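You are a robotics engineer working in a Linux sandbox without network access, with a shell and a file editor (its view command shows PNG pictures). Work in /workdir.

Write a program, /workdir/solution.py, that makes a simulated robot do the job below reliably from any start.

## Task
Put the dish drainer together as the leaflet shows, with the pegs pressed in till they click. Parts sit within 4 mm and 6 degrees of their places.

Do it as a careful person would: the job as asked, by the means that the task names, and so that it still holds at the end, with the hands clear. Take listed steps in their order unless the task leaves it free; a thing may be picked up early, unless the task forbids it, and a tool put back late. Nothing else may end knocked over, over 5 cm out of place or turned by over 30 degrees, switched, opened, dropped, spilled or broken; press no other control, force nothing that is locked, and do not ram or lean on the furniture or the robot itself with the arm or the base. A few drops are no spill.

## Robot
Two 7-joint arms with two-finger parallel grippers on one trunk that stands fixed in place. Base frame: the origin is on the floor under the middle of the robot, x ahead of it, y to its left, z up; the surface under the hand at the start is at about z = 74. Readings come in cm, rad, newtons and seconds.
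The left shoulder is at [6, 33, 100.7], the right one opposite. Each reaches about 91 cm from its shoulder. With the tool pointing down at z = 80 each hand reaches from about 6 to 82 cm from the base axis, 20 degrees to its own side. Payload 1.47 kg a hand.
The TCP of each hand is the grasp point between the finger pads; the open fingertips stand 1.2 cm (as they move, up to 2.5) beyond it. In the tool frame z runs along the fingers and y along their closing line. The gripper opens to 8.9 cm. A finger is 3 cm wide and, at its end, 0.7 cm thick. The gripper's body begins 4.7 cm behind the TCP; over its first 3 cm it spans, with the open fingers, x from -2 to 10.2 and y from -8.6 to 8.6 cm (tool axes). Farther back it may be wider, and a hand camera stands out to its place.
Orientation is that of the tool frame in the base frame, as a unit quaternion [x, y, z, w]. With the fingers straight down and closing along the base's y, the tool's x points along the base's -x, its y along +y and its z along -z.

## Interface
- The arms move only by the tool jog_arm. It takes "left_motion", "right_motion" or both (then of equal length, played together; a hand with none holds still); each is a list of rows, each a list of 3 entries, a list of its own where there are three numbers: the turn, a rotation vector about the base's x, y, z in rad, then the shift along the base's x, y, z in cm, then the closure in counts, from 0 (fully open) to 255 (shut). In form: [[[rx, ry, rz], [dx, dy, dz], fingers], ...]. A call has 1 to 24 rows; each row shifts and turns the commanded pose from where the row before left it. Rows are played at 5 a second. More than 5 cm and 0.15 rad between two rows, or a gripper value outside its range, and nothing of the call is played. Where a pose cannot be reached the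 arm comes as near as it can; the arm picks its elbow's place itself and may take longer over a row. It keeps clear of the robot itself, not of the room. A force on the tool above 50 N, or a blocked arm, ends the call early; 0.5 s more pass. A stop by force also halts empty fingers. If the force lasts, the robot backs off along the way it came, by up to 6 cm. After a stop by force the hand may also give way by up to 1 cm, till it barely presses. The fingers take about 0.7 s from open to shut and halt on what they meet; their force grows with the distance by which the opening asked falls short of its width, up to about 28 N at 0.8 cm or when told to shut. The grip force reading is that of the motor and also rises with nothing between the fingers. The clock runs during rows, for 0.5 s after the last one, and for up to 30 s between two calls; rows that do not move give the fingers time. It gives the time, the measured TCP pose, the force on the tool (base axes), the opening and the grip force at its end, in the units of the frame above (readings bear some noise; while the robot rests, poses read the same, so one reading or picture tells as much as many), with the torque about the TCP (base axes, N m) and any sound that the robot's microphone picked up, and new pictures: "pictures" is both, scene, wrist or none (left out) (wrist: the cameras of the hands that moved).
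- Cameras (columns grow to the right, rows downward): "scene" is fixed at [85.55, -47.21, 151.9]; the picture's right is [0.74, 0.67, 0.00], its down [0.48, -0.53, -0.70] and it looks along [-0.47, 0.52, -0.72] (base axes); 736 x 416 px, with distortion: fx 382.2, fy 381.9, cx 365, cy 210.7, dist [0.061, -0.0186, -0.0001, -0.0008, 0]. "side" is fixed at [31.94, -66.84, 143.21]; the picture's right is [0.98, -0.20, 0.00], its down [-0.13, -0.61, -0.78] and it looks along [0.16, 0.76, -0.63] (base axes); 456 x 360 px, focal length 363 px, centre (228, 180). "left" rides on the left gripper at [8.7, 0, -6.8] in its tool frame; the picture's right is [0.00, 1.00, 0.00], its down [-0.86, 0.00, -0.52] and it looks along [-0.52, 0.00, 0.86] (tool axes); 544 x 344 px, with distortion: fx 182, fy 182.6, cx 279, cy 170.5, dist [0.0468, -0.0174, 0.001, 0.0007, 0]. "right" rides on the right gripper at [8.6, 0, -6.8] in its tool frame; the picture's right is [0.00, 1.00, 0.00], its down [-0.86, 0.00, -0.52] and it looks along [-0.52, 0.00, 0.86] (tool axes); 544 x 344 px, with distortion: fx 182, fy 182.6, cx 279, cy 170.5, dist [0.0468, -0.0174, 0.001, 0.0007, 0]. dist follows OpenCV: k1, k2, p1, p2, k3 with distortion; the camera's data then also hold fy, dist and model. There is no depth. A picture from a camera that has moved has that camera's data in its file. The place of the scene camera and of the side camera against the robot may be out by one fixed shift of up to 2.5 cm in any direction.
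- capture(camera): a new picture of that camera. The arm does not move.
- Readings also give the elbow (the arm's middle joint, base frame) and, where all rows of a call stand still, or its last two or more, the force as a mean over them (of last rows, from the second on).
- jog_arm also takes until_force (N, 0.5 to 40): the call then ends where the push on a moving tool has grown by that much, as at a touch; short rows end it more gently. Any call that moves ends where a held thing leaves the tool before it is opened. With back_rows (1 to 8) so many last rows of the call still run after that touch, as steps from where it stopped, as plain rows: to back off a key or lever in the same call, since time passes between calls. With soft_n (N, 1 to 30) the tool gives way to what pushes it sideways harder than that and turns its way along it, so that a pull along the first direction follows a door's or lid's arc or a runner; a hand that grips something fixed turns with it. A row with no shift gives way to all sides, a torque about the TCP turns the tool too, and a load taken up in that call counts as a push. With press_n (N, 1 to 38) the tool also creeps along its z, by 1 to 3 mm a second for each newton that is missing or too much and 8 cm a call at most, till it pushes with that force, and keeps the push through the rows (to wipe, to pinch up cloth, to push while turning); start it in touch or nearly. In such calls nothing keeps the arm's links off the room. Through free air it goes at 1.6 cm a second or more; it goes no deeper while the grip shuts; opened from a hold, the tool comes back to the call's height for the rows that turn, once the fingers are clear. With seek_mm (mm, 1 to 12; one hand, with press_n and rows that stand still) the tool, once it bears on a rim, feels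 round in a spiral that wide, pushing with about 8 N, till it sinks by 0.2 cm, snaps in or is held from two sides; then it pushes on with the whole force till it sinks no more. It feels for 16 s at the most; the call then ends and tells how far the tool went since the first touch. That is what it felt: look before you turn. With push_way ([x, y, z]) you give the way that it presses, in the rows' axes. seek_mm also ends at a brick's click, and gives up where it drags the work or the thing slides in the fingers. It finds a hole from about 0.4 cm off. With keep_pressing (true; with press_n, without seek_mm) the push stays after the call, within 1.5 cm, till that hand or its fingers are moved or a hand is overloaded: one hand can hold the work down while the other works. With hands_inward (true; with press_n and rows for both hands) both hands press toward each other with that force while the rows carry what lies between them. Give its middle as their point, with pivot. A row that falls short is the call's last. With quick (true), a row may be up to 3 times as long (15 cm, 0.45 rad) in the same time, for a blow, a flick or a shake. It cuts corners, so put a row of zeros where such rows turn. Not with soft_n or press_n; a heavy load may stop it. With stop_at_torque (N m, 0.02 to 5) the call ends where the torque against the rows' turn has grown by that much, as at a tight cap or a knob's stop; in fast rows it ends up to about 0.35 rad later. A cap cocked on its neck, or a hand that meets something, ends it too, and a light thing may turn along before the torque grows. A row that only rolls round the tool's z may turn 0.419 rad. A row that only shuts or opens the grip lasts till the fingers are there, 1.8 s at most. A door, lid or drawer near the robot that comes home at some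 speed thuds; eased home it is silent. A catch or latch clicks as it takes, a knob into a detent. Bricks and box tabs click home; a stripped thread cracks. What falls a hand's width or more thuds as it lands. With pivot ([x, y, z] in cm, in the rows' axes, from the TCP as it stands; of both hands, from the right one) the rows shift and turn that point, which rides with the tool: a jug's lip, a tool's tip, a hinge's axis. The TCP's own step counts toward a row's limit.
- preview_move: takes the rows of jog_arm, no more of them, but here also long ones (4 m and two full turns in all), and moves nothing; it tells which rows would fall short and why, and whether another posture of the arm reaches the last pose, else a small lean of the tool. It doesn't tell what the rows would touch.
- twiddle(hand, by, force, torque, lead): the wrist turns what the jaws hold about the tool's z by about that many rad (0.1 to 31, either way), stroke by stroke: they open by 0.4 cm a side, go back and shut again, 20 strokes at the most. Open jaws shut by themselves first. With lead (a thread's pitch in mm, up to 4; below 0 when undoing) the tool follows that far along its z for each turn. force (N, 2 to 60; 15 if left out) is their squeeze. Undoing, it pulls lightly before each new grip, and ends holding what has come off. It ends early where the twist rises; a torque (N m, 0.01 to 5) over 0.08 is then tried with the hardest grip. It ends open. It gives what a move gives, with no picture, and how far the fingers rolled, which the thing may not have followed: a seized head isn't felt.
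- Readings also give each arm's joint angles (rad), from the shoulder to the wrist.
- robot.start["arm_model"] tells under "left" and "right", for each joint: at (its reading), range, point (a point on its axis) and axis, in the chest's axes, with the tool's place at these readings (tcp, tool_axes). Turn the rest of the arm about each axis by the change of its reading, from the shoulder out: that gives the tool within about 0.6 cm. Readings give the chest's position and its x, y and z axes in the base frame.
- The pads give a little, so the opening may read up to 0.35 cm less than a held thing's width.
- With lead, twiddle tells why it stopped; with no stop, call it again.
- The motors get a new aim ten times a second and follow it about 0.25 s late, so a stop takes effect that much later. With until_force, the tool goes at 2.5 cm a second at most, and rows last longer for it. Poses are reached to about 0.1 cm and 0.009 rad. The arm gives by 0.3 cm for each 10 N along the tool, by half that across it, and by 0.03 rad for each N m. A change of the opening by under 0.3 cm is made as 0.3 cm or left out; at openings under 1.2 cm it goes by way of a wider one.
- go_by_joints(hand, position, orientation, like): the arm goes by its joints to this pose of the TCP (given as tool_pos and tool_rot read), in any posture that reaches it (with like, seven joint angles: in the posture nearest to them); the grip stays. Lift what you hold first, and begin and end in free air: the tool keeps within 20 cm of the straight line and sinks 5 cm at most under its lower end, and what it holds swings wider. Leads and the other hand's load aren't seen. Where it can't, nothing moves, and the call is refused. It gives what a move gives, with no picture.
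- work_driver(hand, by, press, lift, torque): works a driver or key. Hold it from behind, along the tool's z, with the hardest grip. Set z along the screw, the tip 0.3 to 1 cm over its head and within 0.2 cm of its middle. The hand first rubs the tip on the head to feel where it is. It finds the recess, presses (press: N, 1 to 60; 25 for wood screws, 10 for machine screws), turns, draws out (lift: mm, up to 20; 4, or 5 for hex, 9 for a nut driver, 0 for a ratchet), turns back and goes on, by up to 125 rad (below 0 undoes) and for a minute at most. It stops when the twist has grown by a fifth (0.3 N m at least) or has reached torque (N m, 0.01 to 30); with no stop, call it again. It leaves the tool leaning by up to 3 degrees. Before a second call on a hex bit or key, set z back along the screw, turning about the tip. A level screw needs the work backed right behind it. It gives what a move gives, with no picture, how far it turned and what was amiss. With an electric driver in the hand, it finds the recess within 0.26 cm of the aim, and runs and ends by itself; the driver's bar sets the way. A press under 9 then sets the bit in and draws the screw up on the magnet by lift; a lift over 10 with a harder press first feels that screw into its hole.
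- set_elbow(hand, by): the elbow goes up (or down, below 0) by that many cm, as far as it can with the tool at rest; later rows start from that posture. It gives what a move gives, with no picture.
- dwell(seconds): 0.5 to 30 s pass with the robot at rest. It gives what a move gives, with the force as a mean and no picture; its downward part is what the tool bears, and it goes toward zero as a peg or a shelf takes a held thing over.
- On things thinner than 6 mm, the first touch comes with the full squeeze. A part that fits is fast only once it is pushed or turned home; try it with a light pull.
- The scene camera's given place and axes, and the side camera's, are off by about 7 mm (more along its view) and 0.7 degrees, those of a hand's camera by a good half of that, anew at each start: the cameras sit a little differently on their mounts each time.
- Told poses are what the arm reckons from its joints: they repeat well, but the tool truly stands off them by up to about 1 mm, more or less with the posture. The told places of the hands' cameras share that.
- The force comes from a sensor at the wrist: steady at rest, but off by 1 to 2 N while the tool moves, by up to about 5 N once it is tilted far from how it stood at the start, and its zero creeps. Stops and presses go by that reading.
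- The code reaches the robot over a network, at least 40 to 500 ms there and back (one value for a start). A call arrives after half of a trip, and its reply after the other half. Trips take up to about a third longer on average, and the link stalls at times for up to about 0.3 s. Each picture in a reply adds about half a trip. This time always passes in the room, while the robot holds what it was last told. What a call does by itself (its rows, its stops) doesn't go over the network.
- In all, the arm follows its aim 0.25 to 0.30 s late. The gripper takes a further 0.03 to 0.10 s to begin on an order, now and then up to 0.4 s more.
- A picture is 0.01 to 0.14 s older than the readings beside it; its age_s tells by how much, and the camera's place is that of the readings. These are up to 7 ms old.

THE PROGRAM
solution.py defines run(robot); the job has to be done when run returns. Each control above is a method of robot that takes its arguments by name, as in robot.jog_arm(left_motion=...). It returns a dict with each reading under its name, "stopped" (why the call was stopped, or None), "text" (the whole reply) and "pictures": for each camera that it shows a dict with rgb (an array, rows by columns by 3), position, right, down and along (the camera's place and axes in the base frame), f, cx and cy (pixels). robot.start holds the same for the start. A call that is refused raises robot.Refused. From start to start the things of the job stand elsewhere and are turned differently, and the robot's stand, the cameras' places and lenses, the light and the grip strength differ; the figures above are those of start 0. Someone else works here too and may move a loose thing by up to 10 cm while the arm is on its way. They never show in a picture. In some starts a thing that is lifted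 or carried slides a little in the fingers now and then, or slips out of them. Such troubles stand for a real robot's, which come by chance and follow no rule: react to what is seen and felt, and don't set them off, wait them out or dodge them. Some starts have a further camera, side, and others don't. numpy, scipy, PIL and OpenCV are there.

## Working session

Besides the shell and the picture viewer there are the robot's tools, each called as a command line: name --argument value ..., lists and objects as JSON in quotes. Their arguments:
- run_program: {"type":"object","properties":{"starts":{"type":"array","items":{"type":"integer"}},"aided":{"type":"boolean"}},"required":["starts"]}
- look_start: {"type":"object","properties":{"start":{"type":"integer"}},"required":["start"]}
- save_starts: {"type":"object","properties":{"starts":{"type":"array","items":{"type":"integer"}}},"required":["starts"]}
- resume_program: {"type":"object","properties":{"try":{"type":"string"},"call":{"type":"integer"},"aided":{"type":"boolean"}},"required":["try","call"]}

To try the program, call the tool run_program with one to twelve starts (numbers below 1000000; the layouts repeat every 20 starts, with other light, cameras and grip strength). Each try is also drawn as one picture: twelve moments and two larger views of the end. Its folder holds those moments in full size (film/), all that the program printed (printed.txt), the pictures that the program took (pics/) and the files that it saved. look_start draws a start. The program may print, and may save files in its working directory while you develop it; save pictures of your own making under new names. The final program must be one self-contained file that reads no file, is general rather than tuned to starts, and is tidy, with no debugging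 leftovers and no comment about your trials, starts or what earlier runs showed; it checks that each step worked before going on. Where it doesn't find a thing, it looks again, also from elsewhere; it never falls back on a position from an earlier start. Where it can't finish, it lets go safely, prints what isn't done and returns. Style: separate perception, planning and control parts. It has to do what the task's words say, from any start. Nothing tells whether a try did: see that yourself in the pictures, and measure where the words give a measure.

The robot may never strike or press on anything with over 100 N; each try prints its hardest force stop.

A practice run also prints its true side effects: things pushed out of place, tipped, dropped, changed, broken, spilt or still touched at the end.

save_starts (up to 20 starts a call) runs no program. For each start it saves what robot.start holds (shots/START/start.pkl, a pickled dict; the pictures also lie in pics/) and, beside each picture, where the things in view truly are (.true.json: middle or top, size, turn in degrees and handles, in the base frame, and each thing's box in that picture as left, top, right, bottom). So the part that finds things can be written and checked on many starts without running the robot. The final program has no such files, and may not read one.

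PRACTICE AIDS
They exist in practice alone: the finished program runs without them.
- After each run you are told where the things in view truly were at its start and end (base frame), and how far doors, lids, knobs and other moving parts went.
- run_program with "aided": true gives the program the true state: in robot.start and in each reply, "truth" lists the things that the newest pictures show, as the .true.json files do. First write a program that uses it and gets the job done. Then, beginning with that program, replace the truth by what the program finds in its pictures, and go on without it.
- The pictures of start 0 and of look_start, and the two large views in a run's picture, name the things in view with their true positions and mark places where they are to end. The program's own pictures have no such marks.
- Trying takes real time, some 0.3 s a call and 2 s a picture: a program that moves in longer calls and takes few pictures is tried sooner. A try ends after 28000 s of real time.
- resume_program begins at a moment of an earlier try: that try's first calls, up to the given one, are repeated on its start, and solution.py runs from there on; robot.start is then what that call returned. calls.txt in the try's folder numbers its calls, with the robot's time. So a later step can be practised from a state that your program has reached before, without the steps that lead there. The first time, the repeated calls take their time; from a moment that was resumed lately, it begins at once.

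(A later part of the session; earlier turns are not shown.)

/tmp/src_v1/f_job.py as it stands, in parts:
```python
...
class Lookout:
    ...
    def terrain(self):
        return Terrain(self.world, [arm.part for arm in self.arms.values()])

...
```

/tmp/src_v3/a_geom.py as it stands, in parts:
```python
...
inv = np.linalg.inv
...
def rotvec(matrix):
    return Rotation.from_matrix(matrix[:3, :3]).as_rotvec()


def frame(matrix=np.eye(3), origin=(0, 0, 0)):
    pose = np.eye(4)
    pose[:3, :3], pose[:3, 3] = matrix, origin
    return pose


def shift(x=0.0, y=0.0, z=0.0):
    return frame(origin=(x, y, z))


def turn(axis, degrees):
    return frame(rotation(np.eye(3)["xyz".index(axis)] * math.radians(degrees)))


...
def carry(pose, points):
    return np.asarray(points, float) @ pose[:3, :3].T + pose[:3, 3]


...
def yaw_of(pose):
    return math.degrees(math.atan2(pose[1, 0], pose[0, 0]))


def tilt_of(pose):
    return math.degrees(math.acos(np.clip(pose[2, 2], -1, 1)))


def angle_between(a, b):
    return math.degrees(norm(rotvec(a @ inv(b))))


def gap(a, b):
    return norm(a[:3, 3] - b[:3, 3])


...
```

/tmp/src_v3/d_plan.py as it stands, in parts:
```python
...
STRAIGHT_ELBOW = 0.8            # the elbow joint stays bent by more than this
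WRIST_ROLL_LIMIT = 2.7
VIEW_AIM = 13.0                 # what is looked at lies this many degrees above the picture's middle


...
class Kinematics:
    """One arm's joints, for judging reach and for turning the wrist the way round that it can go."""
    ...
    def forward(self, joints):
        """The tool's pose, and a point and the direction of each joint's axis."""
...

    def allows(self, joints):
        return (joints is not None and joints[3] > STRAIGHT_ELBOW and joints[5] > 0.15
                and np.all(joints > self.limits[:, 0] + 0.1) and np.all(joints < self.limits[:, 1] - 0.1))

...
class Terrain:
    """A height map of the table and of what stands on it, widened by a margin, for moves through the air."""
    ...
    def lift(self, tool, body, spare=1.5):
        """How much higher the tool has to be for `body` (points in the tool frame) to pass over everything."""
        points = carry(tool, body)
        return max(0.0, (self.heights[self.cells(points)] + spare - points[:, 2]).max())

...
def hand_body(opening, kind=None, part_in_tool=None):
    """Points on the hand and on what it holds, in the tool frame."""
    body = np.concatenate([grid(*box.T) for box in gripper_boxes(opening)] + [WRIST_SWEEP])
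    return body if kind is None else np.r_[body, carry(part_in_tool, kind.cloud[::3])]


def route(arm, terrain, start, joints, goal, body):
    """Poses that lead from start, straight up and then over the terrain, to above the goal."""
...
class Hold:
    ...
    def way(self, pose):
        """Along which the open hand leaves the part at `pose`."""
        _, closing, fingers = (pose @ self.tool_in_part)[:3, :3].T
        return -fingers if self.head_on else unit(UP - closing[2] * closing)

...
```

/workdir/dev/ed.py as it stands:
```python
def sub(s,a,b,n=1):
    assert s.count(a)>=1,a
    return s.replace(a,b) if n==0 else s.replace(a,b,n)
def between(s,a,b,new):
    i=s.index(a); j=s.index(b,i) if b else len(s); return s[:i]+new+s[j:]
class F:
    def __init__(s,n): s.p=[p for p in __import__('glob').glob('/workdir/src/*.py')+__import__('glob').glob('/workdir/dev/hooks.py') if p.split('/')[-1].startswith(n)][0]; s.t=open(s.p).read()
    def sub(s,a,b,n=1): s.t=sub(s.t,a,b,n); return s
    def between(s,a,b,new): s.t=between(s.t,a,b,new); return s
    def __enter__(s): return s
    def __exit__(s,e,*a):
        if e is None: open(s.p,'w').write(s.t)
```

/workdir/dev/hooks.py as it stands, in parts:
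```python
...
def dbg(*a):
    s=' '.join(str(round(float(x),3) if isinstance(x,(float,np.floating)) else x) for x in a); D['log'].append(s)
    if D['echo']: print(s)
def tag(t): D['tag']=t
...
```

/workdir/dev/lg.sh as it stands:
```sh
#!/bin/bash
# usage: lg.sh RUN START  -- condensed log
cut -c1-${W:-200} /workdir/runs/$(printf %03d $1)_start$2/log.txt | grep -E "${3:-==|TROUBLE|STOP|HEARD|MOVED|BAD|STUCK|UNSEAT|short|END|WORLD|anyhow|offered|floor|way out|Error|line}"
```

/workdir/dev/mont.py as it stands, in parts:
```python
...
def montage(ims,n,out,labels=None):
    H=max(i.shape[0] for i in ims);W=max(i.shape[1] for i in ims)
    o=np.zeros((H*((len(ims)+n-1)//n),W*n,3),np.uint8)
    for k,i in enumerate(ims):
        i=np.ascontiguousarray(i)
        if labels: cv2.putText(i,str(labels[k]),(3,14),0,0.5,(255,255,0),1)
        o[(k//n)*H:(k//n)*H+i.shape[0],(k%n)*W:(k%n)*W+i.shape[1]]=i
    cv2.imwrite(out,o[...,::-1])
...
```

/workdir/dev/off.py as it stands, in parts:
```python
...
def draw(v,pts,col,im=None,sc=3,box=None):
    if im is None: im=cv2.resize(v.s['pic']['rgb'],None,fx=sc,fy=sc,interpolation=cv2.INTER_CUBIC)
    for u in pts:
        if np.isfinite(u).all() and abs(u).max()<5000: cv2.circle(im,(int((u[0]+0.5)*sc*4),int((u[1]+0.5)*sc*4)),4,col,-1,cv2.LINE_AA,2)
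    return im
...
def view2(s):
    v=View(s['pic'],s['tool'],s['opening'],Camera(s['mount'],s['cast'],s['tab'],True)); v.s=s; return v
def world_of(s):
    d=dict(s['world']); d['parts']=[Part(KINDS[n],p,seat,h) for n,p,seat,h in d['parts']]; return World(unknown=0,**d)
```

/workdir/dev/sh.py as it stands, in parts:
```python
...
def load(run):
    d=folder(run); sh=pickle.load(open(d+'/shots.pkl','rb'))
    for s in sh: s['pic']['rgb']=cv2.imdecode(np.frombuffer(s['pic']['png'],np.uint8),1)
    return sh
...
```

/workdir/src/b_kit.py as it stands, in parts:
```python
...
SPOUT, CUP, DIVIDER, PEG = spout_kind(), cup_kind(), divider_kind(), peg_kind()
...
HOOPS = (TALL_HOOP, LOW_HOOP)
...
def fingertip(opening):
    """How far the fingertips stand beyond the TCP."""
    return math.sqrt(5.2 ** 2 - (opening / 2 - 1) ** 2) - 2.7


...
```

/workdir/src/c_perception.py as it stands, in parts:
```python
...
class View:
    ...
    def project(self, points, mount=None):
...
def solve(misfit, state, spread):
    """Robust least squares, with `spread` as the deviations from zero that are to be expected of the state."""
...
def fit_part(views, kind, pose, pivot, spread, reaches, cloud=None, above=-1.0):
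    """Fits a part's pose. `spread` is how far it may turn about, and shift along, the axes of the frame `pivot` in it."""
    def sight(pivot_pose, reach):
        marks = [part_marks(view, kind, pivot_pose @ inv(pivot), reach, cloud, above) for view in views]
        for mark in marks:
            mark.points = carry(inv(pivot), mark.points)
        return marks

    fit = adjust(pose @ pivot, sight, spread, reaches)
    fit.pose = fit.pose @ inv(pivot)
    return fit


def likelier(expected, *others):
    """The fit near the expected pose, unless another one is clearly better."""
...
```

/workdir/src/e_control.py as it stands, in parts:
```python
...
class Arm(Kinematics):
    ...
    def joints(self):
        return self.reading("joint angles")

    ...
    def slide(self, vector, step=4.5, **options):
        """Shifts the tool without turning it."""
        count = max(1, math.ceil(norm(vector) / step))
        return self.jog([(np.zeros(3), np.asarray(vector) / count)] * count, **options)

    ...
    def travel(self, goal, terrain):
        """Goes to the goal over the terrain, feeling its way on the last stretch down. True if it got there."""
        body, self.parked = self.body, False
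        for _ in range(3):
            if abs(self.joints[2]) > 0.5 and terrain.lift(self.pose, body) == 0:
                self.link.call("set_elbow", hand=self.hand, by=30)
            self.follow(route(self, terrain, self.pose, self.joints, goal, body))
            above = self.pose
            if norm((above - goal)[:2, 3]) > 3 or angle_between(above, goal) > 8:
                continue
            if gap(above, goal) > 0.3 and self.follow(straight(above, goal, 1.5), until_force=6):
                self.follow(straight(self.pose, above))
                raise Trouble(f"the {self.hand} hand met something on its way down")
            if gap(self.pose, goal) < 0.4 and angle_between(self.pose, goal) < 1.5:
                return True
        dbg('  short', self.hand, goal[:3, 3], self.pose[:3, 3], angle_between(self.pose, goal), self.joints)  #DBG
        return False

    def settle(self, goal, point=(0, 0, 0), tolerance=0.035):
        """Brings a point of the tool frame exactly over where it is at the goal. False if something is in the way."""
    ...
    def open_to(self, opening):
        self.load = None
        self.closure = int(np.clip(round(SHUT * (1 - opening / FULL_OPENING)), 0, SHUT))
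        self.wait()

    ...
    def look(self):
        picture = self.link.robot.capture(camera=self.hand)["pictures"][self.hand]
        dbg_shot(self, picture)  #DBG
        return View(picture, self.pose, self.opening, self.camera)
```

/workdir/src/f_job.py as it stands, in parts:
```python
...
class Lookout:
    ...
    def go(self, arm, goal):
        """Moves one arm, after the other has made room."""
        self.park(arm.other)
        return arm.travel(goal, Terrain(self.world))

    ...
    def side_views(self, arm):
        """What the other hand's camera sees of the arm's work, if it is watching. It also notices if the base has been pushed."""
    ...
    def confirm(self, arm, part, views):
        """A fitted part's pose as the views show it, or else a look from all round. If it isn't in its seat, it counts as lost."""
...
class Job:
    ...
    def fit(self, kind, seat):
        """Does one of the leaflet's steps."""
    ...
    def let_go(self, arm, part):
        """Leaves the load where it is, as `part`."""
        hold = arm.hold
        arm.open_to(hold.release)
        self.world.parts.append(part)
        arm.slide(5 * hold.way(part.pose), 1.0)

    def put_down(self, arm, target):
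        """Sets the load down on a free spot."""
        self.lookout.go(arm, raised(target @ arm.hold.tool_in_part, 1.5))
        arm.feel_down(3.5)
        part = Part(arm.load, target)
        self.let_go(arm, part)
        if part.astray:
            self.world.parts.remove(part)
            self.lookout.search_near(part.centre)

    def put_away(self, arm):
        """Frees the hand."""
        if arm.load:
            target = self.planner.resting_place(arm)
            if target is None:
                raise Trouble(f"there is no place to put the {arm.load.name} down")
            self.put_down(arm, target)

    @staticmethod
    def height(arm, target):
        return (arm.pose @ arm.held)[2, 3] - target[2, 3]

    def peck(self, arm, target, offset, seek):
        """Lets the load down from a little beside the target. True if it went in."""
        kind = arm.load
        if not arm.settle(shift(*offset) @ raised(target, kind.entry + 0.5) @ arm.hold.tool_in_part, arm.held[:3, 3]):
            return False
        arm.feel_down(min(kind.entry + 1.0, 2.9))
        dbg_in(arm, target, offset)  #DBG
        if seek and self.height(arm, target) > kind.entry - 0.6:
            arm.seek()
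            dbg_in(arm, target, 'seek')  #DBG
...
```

```bash
cd /workdir && W=210 dev/lg.sh 15 1 "==|TROUBLE|STOP|MOVED|STUCK|short|END|offered|floor|way out|Error|in holder|anyhow cup" | sed 's/stopped in row//; s/the commanded pose is now the measured one//' | head -60; grep -h "left the tool" runs/0*/log.txt runs/0*/printed.txt | sed -E 's/stopped in row//; s/: the held thing left the tool; the commanded pose is now the measured one//' | cut -c1-120 | sort -u | head -40
```

```text
== 0spo_ right cost 2.9 lean 20 w 3.4 at [0.81 0.   1.3 ] fitting True aside False t 135.5 call 77
== DROP spout 8 22 [ 61.12 -28.48  90.76]
TROUBLE 0spo_hover the spout slipped out of the fingers call 103
 anyhow cup [(69, 402), (175, 351), (127, 364), (100, 382), (208, 361), (322, 368)] T d=[-0.02 -0.11 -0.01] yaw=-0.4 tilt=17/16.5
 anyhow cup [(381, 461), (381, 461), (150, 466), (150, 466), (382, 461), (150, 466)] T d=[ 0.   -0.1  -0.12] yaw=0.0 tilt=17/16.8
== 0spo_ right cost 2.5 lean 20 w 3.4 at [0.81 0.   1.3 ] fitting True aside False t 242.0 call 141
  MOVED drain spout [75.9 -8.2 79.8] [76.1 -8.2 75.9] -15.0 4 0spo_out call 189
== 1tal_ left cost 0.0 lean 20 w 0.6 at [0.  0.  9.5] fitting True aside False t 321.9 call 190
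== DROP tall hoop 2 14 [56.5  24.86 97.82]
TROUBLE 1tal_hover the tall hoop slipped out of the fingers call 205
== 1tal_ left cost 1.5 lean 15 w 0.6 at [-5.5  0.   0.6] fitting False aside False t 389.2 call 233
== hand over to right cost 0.0 fitting True w 0.6 at [0.  0.  9.5] leans 77 77 call 252
 offered 4 79 94 21 1.248 T d=[-0.03  0.19  0.02] yaw=-8.6 tilt=58/55.0
 offered 5 101 128 1 0.153 T d=[-0.04  0.08 -0.03] yaw=-7.9 tilt=58/55.4
 offered 6 120 158 1 0.216 T d=[-0.02  0.07  0.11] yaw=-7.2 tilt=58/55.9
== straighten
== 2tal_ left cost 0.0 lean 20 w 0.6 at [0.  0.  9.5] fitting True aside False t 515.5 call 305
== DROP tall hoop 7 15 [56.84 19.09 97.86]
TROUBLE 2tal_hover the tall hoop slipped out of the fingers call 318
== 2tal_ left cost 1.3 lean 0 w 0.6 at [-5.5  0.   0.6] fitting False aside False t 575.9 call 342
== hand over to right cost 0.0 fitting True w 0.6 at [0.  0.  9.5] leans 35 35 call 360
 offered 4 142 160 1 0.318 T d=[-0.12  0.03  0.02] yaw=-12.7 tilt=54/53.5
 offered 5 178 207 1 0.135 T d=[-0.12  0.01  0.01] yaw=-12.8 tilt=54/54.2
 offered 6 210 255 1 0.075 T d=[-0.12 -0.    0.01] yaw=-12.7 tilt=54/54.6
== straighten
== straighten
== 3tal_ left cost 0.0 lean 20 w 0.6 at [0.  0.  9.5] fitting True aside False t 705.2 call 424
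== 4tal_ left cost 0.1 lean 20 w 0.6 at [0.  0.  9.5] fitting True aside False t 748.0 call 449
== 5low_ left cost 1.2 lean 10 w 0.6 at [0.  0.  6.1] fitting True aside False t 798.8 call 476
== DROP low hoop 5 14 [58.76 28.2  94.99]
TROUBLE 5low_hover the low hoop slipped out of the fingers call 494
== 5low_ left cost 1.2 lean 10 w 0.6 at [0.  0.  6.1] fitting True aside False t 864.0 call 518
== 6low_ left cost 3.4 lean 0 w 0.6 at [3.8 0.  0.6] fitting False aside False t 915.8 call 544
== hand over to right cost 1.7 fitting True w 0.6 at [0.  0.  6.1] leans 69 69 call 565
 offered 4 40 48 1 0.152 T d=[0.03 0.01 0.14] yaw=-25.3 tilt=62/60.6
 offered 5 52 63 1 0.244 T d=[-0.1  -0.04  0.07] yaw=-24.3 tilt=62/59.2
 offered 6 63 81 1 0.172 T d=[-0.1  -0.08 -0.04] yaw=-23.8 tilt=62/58.8
== 7cup_ right cost 2.5 lean 25 w 5.6 at [0.  0.  7.8] fitting True aside False t 1064.8 call 615
== DROP cup 12 29 [ 52.16 -13.34  97.37]
TROUBLE 7cup_hover the cup slipped out of the fingers call 652
 anyhow cup [(110, 399), (156, 396), (190, 423), (125, 405), (126, 385), (125, 402)] T d=[ 0.15  2.04 -2.17] yaw=-23.0 tilt=97/171.8 BAD
 anyhow cup [(163, 410), (133, 376), (172, 425), (222, 404), (168, 410), (190, 446)] T d=[ 0.11 -2.08 -2.31] yaw=-23.2 tilt=97/174.2 BAD
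 anyhow cup [(369, 412), (369, 412), (210, 377), (367, 412), (369, 412), (369, 412)] T d=[-0.11 -0.07 -0.1 ] yaw=-23.1 tilt=97/82.6
== 7cup_ right cost 9.1 lean 45 w 0.28 at [-4.36 -0.6   8.9 ] fitting False aside False t 1194.0 call 700
TROUBLE 7cup_pre the hand met something on its way to the cup call 715
 anyhow cup [(118, 424), (141, 429), (423, 461), (419, 461), (424, 459), (423, 461)] T d=[ 0.07 -0.02 -0.04] yaw=-19.7 tilt=97/96.6
 anyhow cup [(145, 422), (127, 426), (124, 418), (188, 421), (425, 449), (125, 422)] T d=[ 0.1  0.1 -0.1] yaw=-19.3 tilt=97/82.7
== 7cup_ right cost 10.0 lean 45 w 0.28 at [-4.36  0.6   8.9 ] fitting False aside False t 1398.5 call 803
TROUBLE 7cup_pre the hand met something on its way to the cup call 826
 anyhow cup [(247, 419), (443, 458), (445, 461), (448, 461), (443, 460), (166, 425)] T d=[-0.03 -0.    0.05] yaw=-26.8 tilt=98/97.4
 anyhow cup [(118, 423), (127, 411), (123, 422), (183, 423), (102, 425), (117, 422)] T d=[-0.11 -1.87 -1.97] yaw=-27.9 tilt=98/176.7 BAD
 anyhow cup [(153, 404), (152, 420), (415, 442), (179, 420), (154, 427), (116, 426)] T d=[-0.03  0.03  0.05] yaw=-26.4 tilt=98/98.2
 anyhow cup [(125, 423), (103, 429), (120, 407), (413, 445), (117, 423), (412, 445)] T d=[-0.03 -0.08 -0.08] yaw=-26.4 tilt=98/81.6
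== 7cup_ right cost 9.5 lean 45 w 0.28 at [ 4.36 -0.6   8.9 ] fitting False aside False t 1731.8 call 963
TROUBLE 7cup_pre the hand met something on its way to the cup call 985
 anyhow cup [(433, 461), (126, 412), (222, 417), (429, 456), (431, 459), (432, 460)] T d=[-0.06  0.02 -0.07] yaw=-29.2 tilt=98/97.5
 anyhow cup [(102, 418), (109, 419), (108, 418), (410, 445), (178, 422), (101, 429)] T d=[ 0.07  0.08 -0.07] yaw=-28.9 tilt=98/82.0
== 7cup_ right cost 10.5 lean 45 w 0.28 at [4.36 0.6  8.9 ] fitting False aside False t 1992.0 call 1085
TROUBLE 7cup_pre the hand met something on its way to the cup call 1107
 anyhow cup [(143, 422), (435, 460), (430, 460), (219, 424), (430, 461), (190, 459)] T d=[ 0.06 -0.02  0.02] yaw=-18.8 tilt=97/97.5
  STOP 132  5 (left hand)
  STOP 161 hover  4 (left hand) 0.0 4.59 [51.6, 18.06, 97.67] [24.0, -52.03, 108.03]
  STOP 224 lift  5 (left hand) 0.0 4.6 [62.22, 18.69, 88.6] [23.98, -52.04, 107.94]
  STOP 232 ride1  5 (right hand) 8.88 0.0 [23.94, 52.07, 107.94] [41.43, -31.78, 100.65]
  STOP 269 hover  7 (left hand) 0.0 4.6 [46.74, 18.34, 94.77] [24.06, -52.0, 108.03]
  STOP 300 lift  5 (left hand) 0.0 4.6 [63.07, 34.2, 88.49] [23.89, -52.03, 107.91]
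  STOP 308 hover  5 (left hand) 0.0 4.59 [44.53, 39.38, 97.8] [23.94, -51.99, 108.03]
  STOP 341 hover  12 (left hand) 0.0 4.64 [50.77, 14.81, 94.77] [24.01, -52.07, 108.03]
  STOP 443 lift  5 (left hand) 0.0 4.59 [59.86, 39.14, 88.52] [23.93, -52.02, 107.93]
  STOP 673 lift  5 (left hand) 0.0 4.6 [62.62, 26.42, 85.2] [24.09, -51.95, 107.96]
  STOP 808 lift  5 (right hand) 1.79 3.86 [24.09, 52.01, 108.1] [47.83, -32.64, 86.86]
  STOP 985 over  1 (left hand) 0.0 3.0 [55.0, 26.97, 100.99] [23.98, -51.99, 107.92]
```

```bash
cd /workdir/dev && export OMP_NUM_THREADS=1 && python3 - <<'E'
from off import *
sh=load('15.1'); ss=[s for s in sh if re.fullmatch('7cup_R(close|see|pre)',s['tag'])]
print([s['tag'] for s in ss])
ss=ss[12:24] if len(ss)>=22 else ss[-12:]
montage([cv2.resize(s['pic']['rgb'][20:300,130:430],None,fx=1,fy=1) for s in ss],4,'/tmp/a.png',[s['tag'] for s in ss])
E
```

```text
['7cup_Rclose', '7cup_Rclose', '7cup_Rclose', '7cup_Rclose', '7cup_Rclose', '7cup_Rclose', '7cup_Rclose', '7cup_Rclose', '7cup_Rclose', '7cup_Rclose', '7cup_Rclose', '7cup_Rclose', '7cup_Rclose', '7cup_Rclose', '7cup_Rclose', '7cup_Rclose', '7cup_Rclose', '7cup_Rclose', '7cup_Rclose', '7cup_Rclose', '7cup_Rclose', '7cup_Rclose', '7cup_Rclose', '7cup_Rclose', '7cup_Rclose', '7cup_Rclose', '7cup_Rclose', '7cup_Rclose', '7cup_Rclose', '7cup_Rclose', '7cup_Rclose', '7cup_Rclose', '7cup_Rclose', '7cup_Rclose', '7cup_Rclose', '7cup_Rclose', '7cup_Rclose', '7cup_Rclose', '7cup_Rclose', '7cup_Rclose', '7cup_Rclose', '7cup_Rclose', '7cup_Rclose', '7cup_Rclose', '7cup_Rclose', '7cup_Rclose', '7cup_Rclose', '7cup_Rclose', '7cup_Rclose', '7cup_Rclose', '7cup_Rclose', '7cup_Rclose', '7cup_Rclose', '7cup_Rclose', '7cup_Rclose', '7cup_Rclose', '7cup_Rclose', '7cup_Rclose', '7cup_Rclose', '7cup_Rclose']
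```

View /tmp/a.png

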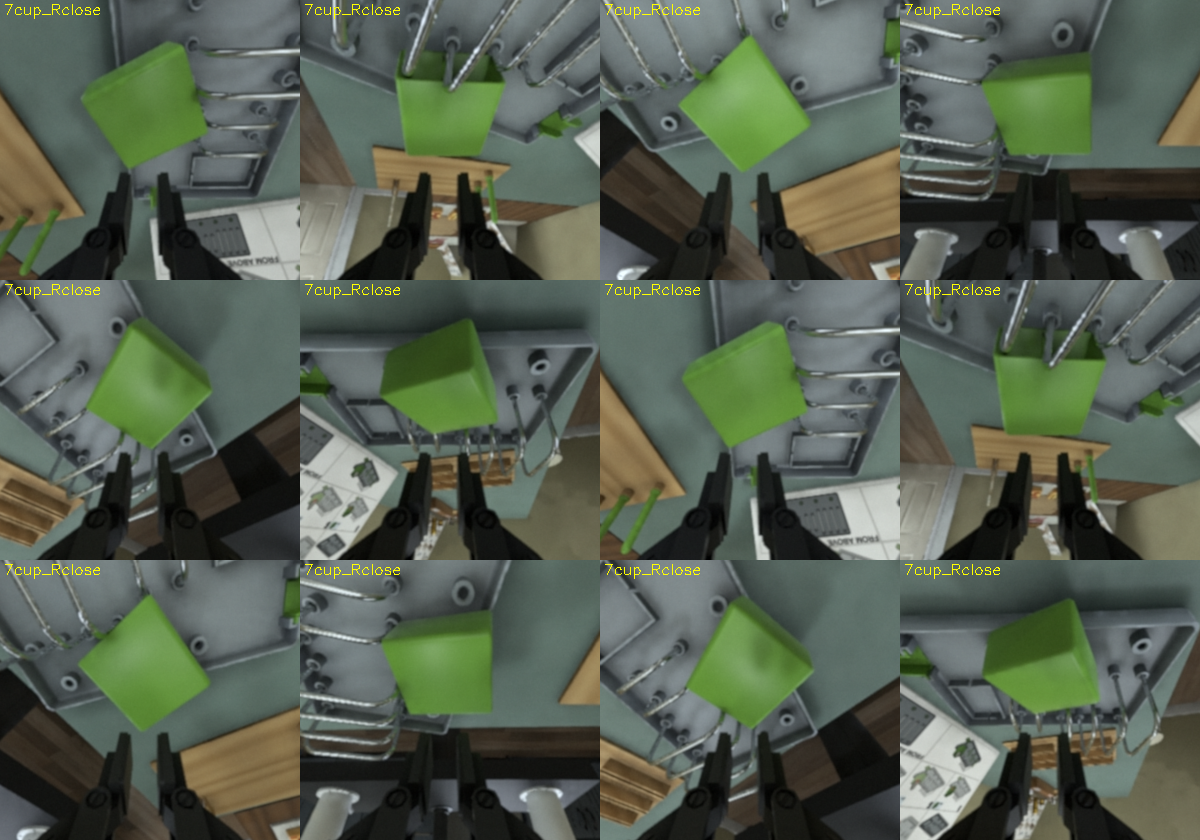

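```bash
cd /workdir && awk '/call 855/{c=1} /call 872/{print; exit} c' runs/015_start0/log.txt | cut -c1-200; sed -n '866,873p;1033,1041p' runs/015_start0/calls.txt | cut -c1-260; cd dev; export OMP_NUM_THREADS=1; python3 - <<'E'
from off import *
sh=load('15.0'); ss=[s for s in sh if 855<=s['call']<=880][:6]+[s for s in sh if 950<=s['call']<=972][-3:]
ims=[]
for s in ss:
    v=view2(s); w=world_of(s); p=[p for p in w.parts if p.kind is PEG and p.astray]
    ims.append(draw(v,v.project(carry(p[0].pose,PEG.core)) if p else [],(255,0,0),sc=1)[40:320,90:470])
montage(ims,3,'/tmp/a.png',[s['tag']+str(s['call']) for s in ss])
E
```

```text
== 9peg_ right cost 1.1 lean 0 w 1.25 at [0.   0.   5.07] fitting False aside False t 1409.5 call 855
 part see 235 278 [ 0.01 -0.05  0.01] T d=[-0.29  0.12  0.07] yaw=0.0 tilt=99/98.8
   latest 37 88
 part pre 259 307 [-0.14  0.03  0.02] T d=[-0.16  0.06  0.05] yaw=0.0 tilt=99/98.9
   latest 17 29
TROUBLE 9peg_pre the hand met something on its way to the peg call 872
866 1443.1 s jog_arm
867 1444.6 s jog_arm
868 1444.7 s capture
869 1446.9 s jog_arm
870 1453.3 s jog_arm
871 1455.0 s jog_arm
872 1458.4 s jog_arm
873 1462.9 s jog_arm
1033 1745.5 s jog_arm
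1034 1745.6 s capture
1035 1745.7 s capture
1036 1747.9 s jog_arm
1037 1752.2 s jog_arm
1038 1753.1 s jog_arm
1039 1754.0 s jog_arm
1040 1754.9 s jog_arm
1041 1755.8 s jog_arm
```

View /tmp/a.png

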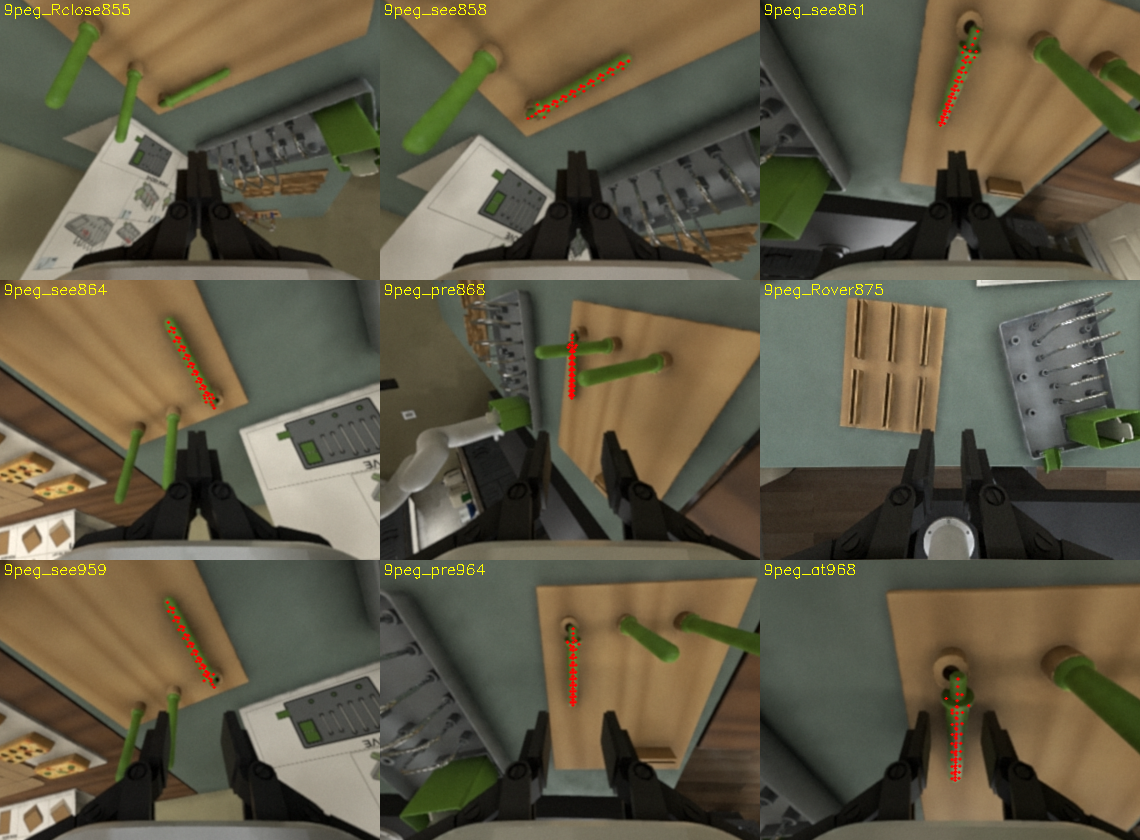

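```bash
cd /workdir/dev && export OMP_NUM_THREADS=1 && cat > q1.py <<'E'
from off import *
sh=load('15.0'); start=pickle.load(open('/workdir/shots/0/start.pkl','rb'))
s=[s for s in sh if s['hand']=='right' and s['call']<=1035][-1]; w=world_of(s)
K=Kinematics(start,'right'); print(K.limits.T)
j=np.array([0.95,0.56,0.5,1.95,-1.68,1.42,2.41]); print(s['tag'],s['tool'],K.solve(s['tool']))
goal=[x for x in sh if x['tag'].endswith('pre') and x['call']>1100][0]['tool']
ps=route(K,Terrain(w),s['tool'],j,goal,hand_body(3.6))
for a,b in list(zip([s['tool']]+ps,ps))[:6]: print(b[:3,3]-a[:3,3],rotvec(b@inv(a)),K.solve(b))
print(K.forward(j)[1])
l=[x for x in sh if x['hand']=='left' and x['call']<=1035][-1]; print(l['tool'])
E
python3 q1.py; sed -n '1041,1052p' ../runs/015_start0/calls.txt | tr '\n' ';'; grep -A12 "call 987$" ../runs/015_start0/log.txt | grep watcher
```

```text
[[-3.054 -2.025 -3.054 -0.052 -3.054 -1.658 -3.054]
 [ 3.054  2.059  3.054  3.159  3.054  3.107  3.054]]
9peg_Rout [[ 0.292  0.     0.956 37.01 ]
 [ 0.    -1.     0.    17.71 ]
 [ 0.956  0.    -0.292 89.41 ]
 [ 0.     0.     0.     1.   ]] [ 1.374  0.51   0.     1.947 -1.528  1.219  2.42 ]
[0.    0.    4.007] [0. 0. 0.] [ 1.375  0.427  0.     1.955 -1.5    1.224  2.34 ]
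[ 0.795 -1.343 -0.91 ] [-0.115  0.039 -0.035] [ 1.358  0.441  0.     1.939 -1.434  1.239  2.211]
[ 0.795 -1.343 -1.084] [-0.111  0.047 -0.031] [ 1.337  0.459  0.     1.922 -1.372  1.25   2.087]
[ 0.795 -1.343  0.   ] [-0.105  0.055 -0.026] [ 1.315  0.456  0.     1.906 -1.305  1.264  1.945]
[ 0.795 -1.343  0.   ] [-0.099  0.063 -0.022] [ 1.29   0.453  0.     1.889 -1.241  1.278  1.805]
[ 0.795 -1.343  0.   ] [-0.092  0.069 -0.018] [ 1.262  0.45   0.     1.872 -1.18   1.29   1.668]
[[  6.013 -32.988 100.69 ]
 [  6.013 -32.988 100.69 ]
 [ 15.063 -20.324 125.51 ]
 [ 15.283 -15.681 123.07 ]
 [ 15.064  12.599 102.25 ]
 [ 15.064  12.599 102.25 ]
 [ 22.639  17.686  93.975]]
[[ 0.261 -0.965 -0.    55.1  ]
 [-0.965 -0.261  0.023 17.48 ]
 [-0.022 -0.006 -1.    91.26 ]
 [ 0.     0.     0.     1.   ]]
1041 1755.8 s jog_arm;1042 1758.2 s jog_arm;1043 1763.7 s jog_arm;1044 1769.2 s jog_arm;1045 1770.8 s jog_arm;1046 1773.1 s jog_arm;1047 1773.2 s capture;1048 1775.5 s jog_arm;1049 1775.6 s capture;1050 1777.0 s set_elbow;1051 1781.3 s jog_arm;1052 1781.5 s capture; watcher (array([36.99, 17.76, 89.39]), 73)
```

```bash
cd /workdir && cat > solution.py <<'E'
def run(robot):
    print({k:robot.start[k] for k in robot.start if 'pos' in k or 'joint' in k or 'open' in k or k=='stopped'})
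    print(robot.start['text'][:300])
    for name,row in dict(up=[[0,0,0],[0,0,4],150],turn=[[-.115,.039,-.035],[.8,-1.3,0],150],out=[[0,0,0],[4,0,0],150],side=[[0,0,0],[0,-4,0],150],upout=[[0,0,0],[3,0,3],150]).items():
        print(name,robot.preview_move(right_motion=[row]*3)['text'][:420])
    r=robot.jog_arm(right_motion=[[[0,0,0],[0,0,4],150]]*2); print(r['stopped'],r['text'][:500])
E
```

```text
(no output)
```

resume_program --try "runs/015_start0" --call 1038

```text
start 0: the program ran to its end; ended at 1755 s after 6 calls; force stops 0; side effects: none; picture: runs/016_start0/film.png
truly, at the start (base frame, cm): drainer base middle [45.8, 7.8, 75.6], turned -165.0 degrees; tall hoop middle [57.4, 53.1, 79.8], turned -96.0 degrees; tall hoop middle [55.9, 38.2, 79.8], turned -96.0 degrees; tall hoop middle [41.6, 47.2, 79.8], turned -96.0 degrees; tall hoop middle [40.8, 39.7, 79.8], turned -96.0 degrees; low hoop middle [56.7, 45.6, 78.1], turned -96.0 degrees; low hoop middle [42.3, 54.7, 78.1], turned -96.0 degrees; cutlery cup middle [35.3, -16.4, 79.6], turned 44.0 degrees; cup divider middle [40.5, -30.7, 80.5], turned -87.0 degrees; drain spout middle [53.1, -31.5, 76.0], turned 34.0 degrees; glass peg middle [60.8, -16.2, 80.8], turned 93.0 degrees; glass peg middle [61.1, -22.7, 80.8], turned 93.0 degrees; glass peg middle [61.5, -29.2, 80.8], turned 93.0 degrees; cutlery cup board middle [50.2, -24.7, 75.7], turned -87.0 degrees; leaflet middle [78.6, 6.0, 87.3], turned -87.0 degrees; hoop board middle [49.1, 46.4, 75.6], turned -96.0 degrees
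truly, at the end (base frame, cm): drainer base middle [45.8, 7.8, 75.6], turned -165.0 degrees; tall hoop middle [49.2, 5.5, 79.8], turned -165.0 degrees; tall hoop middle [52.7, 6.4, 79.8], turned -165.0 degrees; tall hoop middle [56.5, 7.5, 79.8], turned -165.0 degrees; tall hoop middle [59.6, 8.3, 79.8], turned -165.0 degrees; low hoop middle [42.3, 3.7, 78.1], turned -165.0 degrees; low hoop middle [45.7, 4.7, 78.1], turned 14.0 degrees; cutlery cup middle [36.1, 0.9, 79.6], turned 15.0 degrees; cup divider middle [36.1, 0.9, 80.9], turned -165.0 degrees; drain spout middle [27.1, 8.5, 75.9], turned -165.0 degrees; glass peg middle [55.1, 17.8, 81.0], turned -49.0 degrees; glass peg middle [61.0, -22.5, 80.8], turned 93.0 degrees; glass peg middle [61.3, -29.0, 80.8], turned 93.0 degrees; hoop board middle [49.1, 46.4, 75.6], turned -96.0 degrees; leaflet middle [78.6, 6.0, 87.3], turned -87.0 degrees
{'stopped': None, 'left_tool_pos': [24.02, 52.02, 108.08], 'left_opening': 2.41, 'left_joint angles': [-0.162, -0.838, -0.398, 2.325, -0.288, 1.606, 0.342], 'right_tool_pos': [36.94, 17.79, 89.5], 'right_opening': 3.67, 'right_joint angles': [0.955, 0.565, 0.497, 1.946, -1.682, 1.424, 2.41], "right joints allow a turn about the tool's z of": [0.524, -5.411], 'chest position': [-0.0, 0.01, 100.69]}
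time: 1753.1
left_tool_pos: [24.02, 52.02, 108.08]
left_tool_rot: [0.923, 0.384, 0.002, 0.002]
left_contact_force: [1.4, -0.8, 0.8]
left_wrist_torque: [0.12, 0.21, 0.01]
left_opening: 2.41
left_gripper_force: 0.1
left_joint angles: [-0.162, -0.838, -0.398, 2.325, -0.288, 1.606, 0.342]
left_elbow: [-
up right hand would fall short: row 1, 2, 3 (row 1: the arm would meet the other arm; short by 4.0 cm and 0.0 rad; another posture of the arm reaches the last pose)
turn every row is in reach
out every row is in reach
side every row is in reach
upout every row is in reach
None time: 1754.5
left_tool_pos: [24.02, 52.01, 108.08]
left_tool_rot: [0.923, 0.384, 0.002, 0.002]
left_contact_force: [1.4, -0.9, 0.8]
left_wrist_torque: [0.14, 0.21, 0.01]
left_opening: 2.41
left_gripper_force: 0.0
left_joint angles: [-0.162, -0.838, -0.398, 2.325, -0.288, 1.606, 0.342]
left_elbow: [-12.59, 32.0, 123.88]
right_tool_pos: [36.94, 17.79, 89.5]
right_tool_rot: [0.804, 0.0, 0.595, 0.0]
right_contact_force: [-3.7, -1.7, 2.3]
right_wrist_torque: [0.06, 0.17, 0.22]
right_opening: 3.67
rig
```

```bash
cd /workdir && for s in 0 1; do grep -B1 -A2 "== straighten" runs/015_start$s/log.txt | grep -v "side base" | cut -c1-130; done; cd dev;  export OMP_NUM_THREADS=1; python3 - <<'E'
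from off import *
sh=load('15.0'); ss=[s for s in sh if s['tag']=='2tal_Rout']
print([(s['hand'],s['call']) for s in ss])
montage([s['pic']['rgb'][40:320,90:470] for s in ss],3,'/tmp/a.png',[s['tag']+str(s['call']) for s in ss])
E
sed -n '400,428p' ../runs/015_start0/calls.txt | awk '{printf "%s %s %s; ",$1,$2,$4}'
```

```text
 stands tall hoop out 61 65 [ 0.04 -0.37  0.06] T d=[ 0.06 -0.08 -0.04] yaw=-0.0 tilt=5/4.2
== straighten
 stands tall hoop out 61 66 [ 0.04 -0.32  0.09] T d=[ 0.08 -0.04 -0.07] yaw=0.1 tilt=4/3.6
== straighten
 stands tall hoop out 62 66 [ 0.05 -0.37  0.09] T d=[ 0.05 -0.08 -0.07] yaw=0.1 tilt=5/4.0
 stands tall hoop out 35 43 [ 0.   -0.27 -0.08] T d=[-0.04  0.11  0.1 ] yaw=0.4 tilt=4/3.1
== straighten
 stands tall hoop out 29 37 [ 0.    0.01 -0.06] T d=[-0.02  0.14  0.08] yaw=0.4 tilt=0/0.2
--
 stands tall hoop out 49 60 [ 0.02  0.24 -0.04] T d=[0.04 0.16 0.08] yaw=-0.1 tilt=5/4.1
== straighten
 stands tall hoop out 49 63 [-0.05  0.28 -0.02] T d=[0.1  0.13 0.05] yaw=0.2 tilt=4/4.2
== straighten
 stands tall hoop out 57 69 [ 0.   -0.09  0.02] T d=[0.04 0.19 0.  ] yaw=-0.1 tilt=0/0.3
[]
400 683.1 jog_arm; 401 683.9 jog_arm; 402 687.4 jog_arm; 403 688.8 jog_arm; 404 690.3 jog_arm; 405 691.9 jog_arm; 406 692.0 capture; 407 692.2 capture; 408 693.4 jog_arm; 409 695.6 jog_arm; 410 696.6 jog_arm; 411 697.7 jog_arm; 412 699.5 jog_arm; 413 699.6 capture; 414 699.8 capture; 415 701.0 jog_arm; 416 702.2 jog_arm; 417 704.5 jog_arm; 418 705.4 jog_arm; 419 706.2 jog_arm; 420 707.1 jog_arm; 421 707.9 jog_arm; 422 708.8 jog_arm; 423 709.6 jog_arm; 424 710.9 jog_arm; 425 712.0 jog_arm; 426 713.8 jog_arm; 427 713.9 capture; 428 714.1 capture; Traceback (most recent call last):
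  File "<stdin>", line 4, in <module>
  File "/workdir/dev/mont.py", line 3, in montage
    H=max(i.shape[0] for i in ims);W=max(i.shape[1] for i in ims)
ValueError: max() iterable argument is empty
```

View /tmp/a.png

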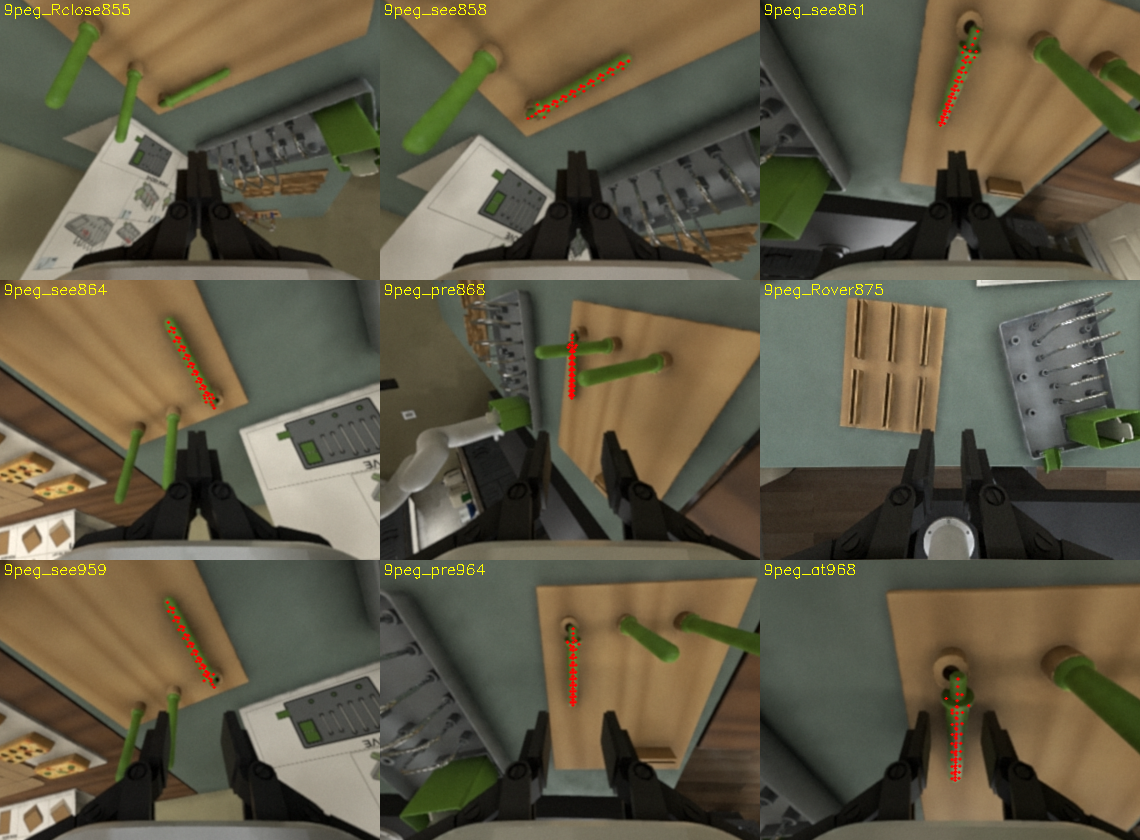

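```bash
cd /workdir && PYTHONPATH=dev python3 - <<'E'
from ed import F
with F('c_') as f:
    f.sub('''    fit.pose = fit.pose @ inv(pivot)
    return fit
''','''    fit.pose = fit.pose @ inv(pivot)
    if kind is PEG:     # its spin doesn't show, so that stays as it was
        fit.pose = fit.pose @ turn("z", -yaw_of(inv(pose) @ fit.pose))
    return fit
''')
with F('d_') as f:
    f.sub('''    def allows(self, joints):
        return (joints is not None and joints[3] > STRAIGHT_ELBOW and joints[5] > 0.15
''','''    def near_trunk(self, joints):
        x, y, _ = self.forward(joints)[1][5]
        return x < TRUNK_ROOM and y * self.side < abs(self.shoulder[1]) - 8

    def allows(self, joints):
        return (joints is not None and joints[3] > STRAIGHT_ELBOW and joints[5] > 0.15 and not self.near_trunk(joints)
''')
    f.sub("WRIST_ROLL_LIMIT = 2.7\n","WRIST_ROLL_LIMIT = 2.7\nTRUNK_ROOM = 21.0               # in front of the trunk, the wrist stays beyond this x\n")
with F('e_') as f:
    f.sub('''angle_between(above, goal) > 8:
                continue
''','''angle_between(above, goal) > 8:
                sidestep = np.array([3, 5 * self.side, 1])      # away from the trunk and from the other arm
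                if terrain.lift(shift(*sidestep) @ self.pose, body) == 0:
                    self.slide(sidestep)
                continue
''')
with F('f_') as f:
    f.between('''        hold = arm.hold
        self.let_go(arm, part)
        for attempt''','''def run(robot)''','''        self.let_go(arm, part)
        tag('out')  #DBG
        pose, bias = self.lookout.confirm(arm, part, [arm.look(), *self.lookout.side_views(arm)]), 0.0
        for step in (0.1, 0.1, 0.07, 0.07, 0.05) if kind in HOOPS else ():
            if tilt_of(pose) < 1.6:
                break
            bias -= math.copysign(step, pose[:3, 2] @ part.pose[:3, 1])
            dbg('== straighten', bias)  #DBG
            self.nip(arm, part, carry(part.pose, kind.hold + np.array([0, bias, 0])))
            pose = self.lookout.confirm(arm, part, [arm.look(), *self.lookout.side_views(arm)])

    def nip(self, arm, part, point):
        """Stands up a hoop that leans in its bores: the fingertips close on its bar so as to bring it to `point`."""
        hold, pads = arm.hold, (0, 0, fingertip(part.kind.width) - 1.0)
        tool = frame((part.pose @ hold.tool_in_part)[:3, :3], point) @ inv(shift(*pads))
        above = shift(*(4 * hold.way(part.pose))) @ tool
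        arm.open_to(3.0)
        if gap(arm.pose, above) > 3:
            self.lookout.go(arm, above)
        if arm.settle(above, tolerance=0.15) and arm.settle(tool, pads):
            arm.open_to(0)
            arm.open_to(hold.release)
        arm.slide(5.5 * hold.way(part.pose), 1.0)


''')
E
cd dev; export OMP_NUM_THREADS=1; cat gen.py | head -50; python3 - <<'E'
from off import *
ims=[]
for r,pat in (('15.1','7cup_Rclose'),('12.0','.*cup.*close'),('12.1','.*cup.*close'),('12.3','.*cup.*close'),('12.6','.*cup.*close')):
    sh=load(r); ss=[s for s in sh if re.fullmatch(pat,s['tag'])]
    print(r,len(ss),set((s.get('drop'),t['tilt']) for s in sh for t in s['truth'] if t['name']=='cutlery cup' and t.get('tilt',0)>20))
E
```

```text
import glob,json,pickle,time,sys
exec(''.join(open('/workdir/'+f).read() for f in ['src/a_geom.py','src/b_kit.py','src/d_plan.py','dev/truthworld.py']))
np.set_printoptions(precision=1,suppress=True,linewidth=200)
st=pickle.load(open('/workdir/shots/1/start.pkl','rb'))
def rect(p,h): return ((float(p[0,3]),float(p[1,3])),(2.*h[0],2.*h[1]),yaw_of(p))
def hit(a,b): return cv2.rotatedRectangleIntersection(a,b)[0]!=0
def layout(seed,far=False):
    r=np.random.default_rng(seed); U=r.uniform
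    x,y=U(56,62) if far else U(40,62),U(-11,12)
    while True:
        w=World(unknown=0); w.base=upright(x+U(-3,2),y+U(-2,2),74,U(-180,180))
        w.hoop_board=upright(x+U(-2,4),y+U(31,39),74,U(-12,12)); w.cup_board=upright(x+U(-2,3),y-U(31,39),74,U(-7,7))
        w.leaflet=upright(x+U(18,22),y+U(-7,2),74,U(-7,7))
        b=rect(w.base,(16.5,11))
        if not any(hit(b,q) for q in (rect(w.hoop_board,BOARD_HALF),rect(w.cup_board,BOARD_HALF),rect(w.leaflet@shift(10),(10,21)))): break
    for k,s in zip(r.permutation([0,0,0,0,1,1]),HOOP_SLOTS): w.parts.append(Part(HOOPS[k],w.hoop_board@s,in_holder=True))
    w.parts+=[Part(PEG,w.cup_board@s,in_holder=True) for s in PEG_HOLDERS]+[Part(DIVIDER,w.cup_board@DIVIDER_SLOT,in_holder=True)]
    for k in (CUP,SPOUT):
        while True:
            p=w.cup_board@upright(U(-16,17),U(-13,15),0,U(-180,180)); p[2,3]=w.floor(carry(p,k.cloud)).max()
            if room_for(k,p,w.obstacles())>0.6 and not hit(rect(p,np.array(k.size)/2),b) and p[2,3]<75 : break
        w.parts.append(Part(k,p))
    return w
def real(s):
    w=world_from([t for f in glob.glob(f'/workdir/shots/{s}/pics/*.true.json') for t in json.load(open(f))['things']]); w.unknown=0
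    for p in w.parts: p.in_holder=p.kind not in (CUP,SPOUT)
    if w.cup_board is None: w.cup_board=[p for p in w.parts if p.kind is DIVIDER][0].pose@inv(DIVIDER_SLOT@turn('z',180))
    if s==1: w.leaflet=upright(79,0,74,0); w.hoop_board=upright(64.4,34.6,74,0)
    return w
def planner(w):
    a={h:Kinematics(st,h) for h in('left','right')}; a['left'].other=a['right']; a['right'].other=a['left']; return Planner(w,a)
def simulate(w):
    P=planner(w); out=[]; t0=time.time()
    for kind,seat in STEPS:
        if not w.loose(kind): out.append('--'); continue
        for k in range(4):
            part,g=P.next_move(kind,seat) or (w.loose(kind)[0],None); direct=g is None or g.target is None
            if direct: break
            out.append(f'[aside {part.kind.name} {'l' if g.arm.shoulder[1]>0 else 'r'} w{g.hold.width} l{180-tilt_of(g.hold.tool_in_part):.0f}]'); part.pose=g.target
        if g is None or not direct: out.append(kind.name+':NONE')
        elif g.cost>1.9: out.append(f"{kind.name[:3]}:{'l' if g.arm.shoulder[1]>0 else 'r'}{180-tilt_of(g.hold.tool_in_part):.0f}/w{g.hold.width}/{g.cost:.1f}{'' if g.hold.fitting else 'H'}")
        part.seat=seat; w.move_base(w.base)
    return ' '.join(out)+f' {time.time()-t0:.0f}s'
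if __name__=='__main__':
    for a in sys.argv[1:]:
        w=real(int(a[1:])) if a[0]=='r' else layout(int(a[1:]),a[0]=='f')
        print(a,w.base[:2,3],round(yaw_of(w.base)),simulate(w),flush=True)
15.1 60 {('cup', 98), ('cup', 97)}
12.0 0 set()Traceback (most recent call last):
  File "<stdin>", line 5, in <module>
TypeError: unhashable type: 'numpy.ndarray'
```

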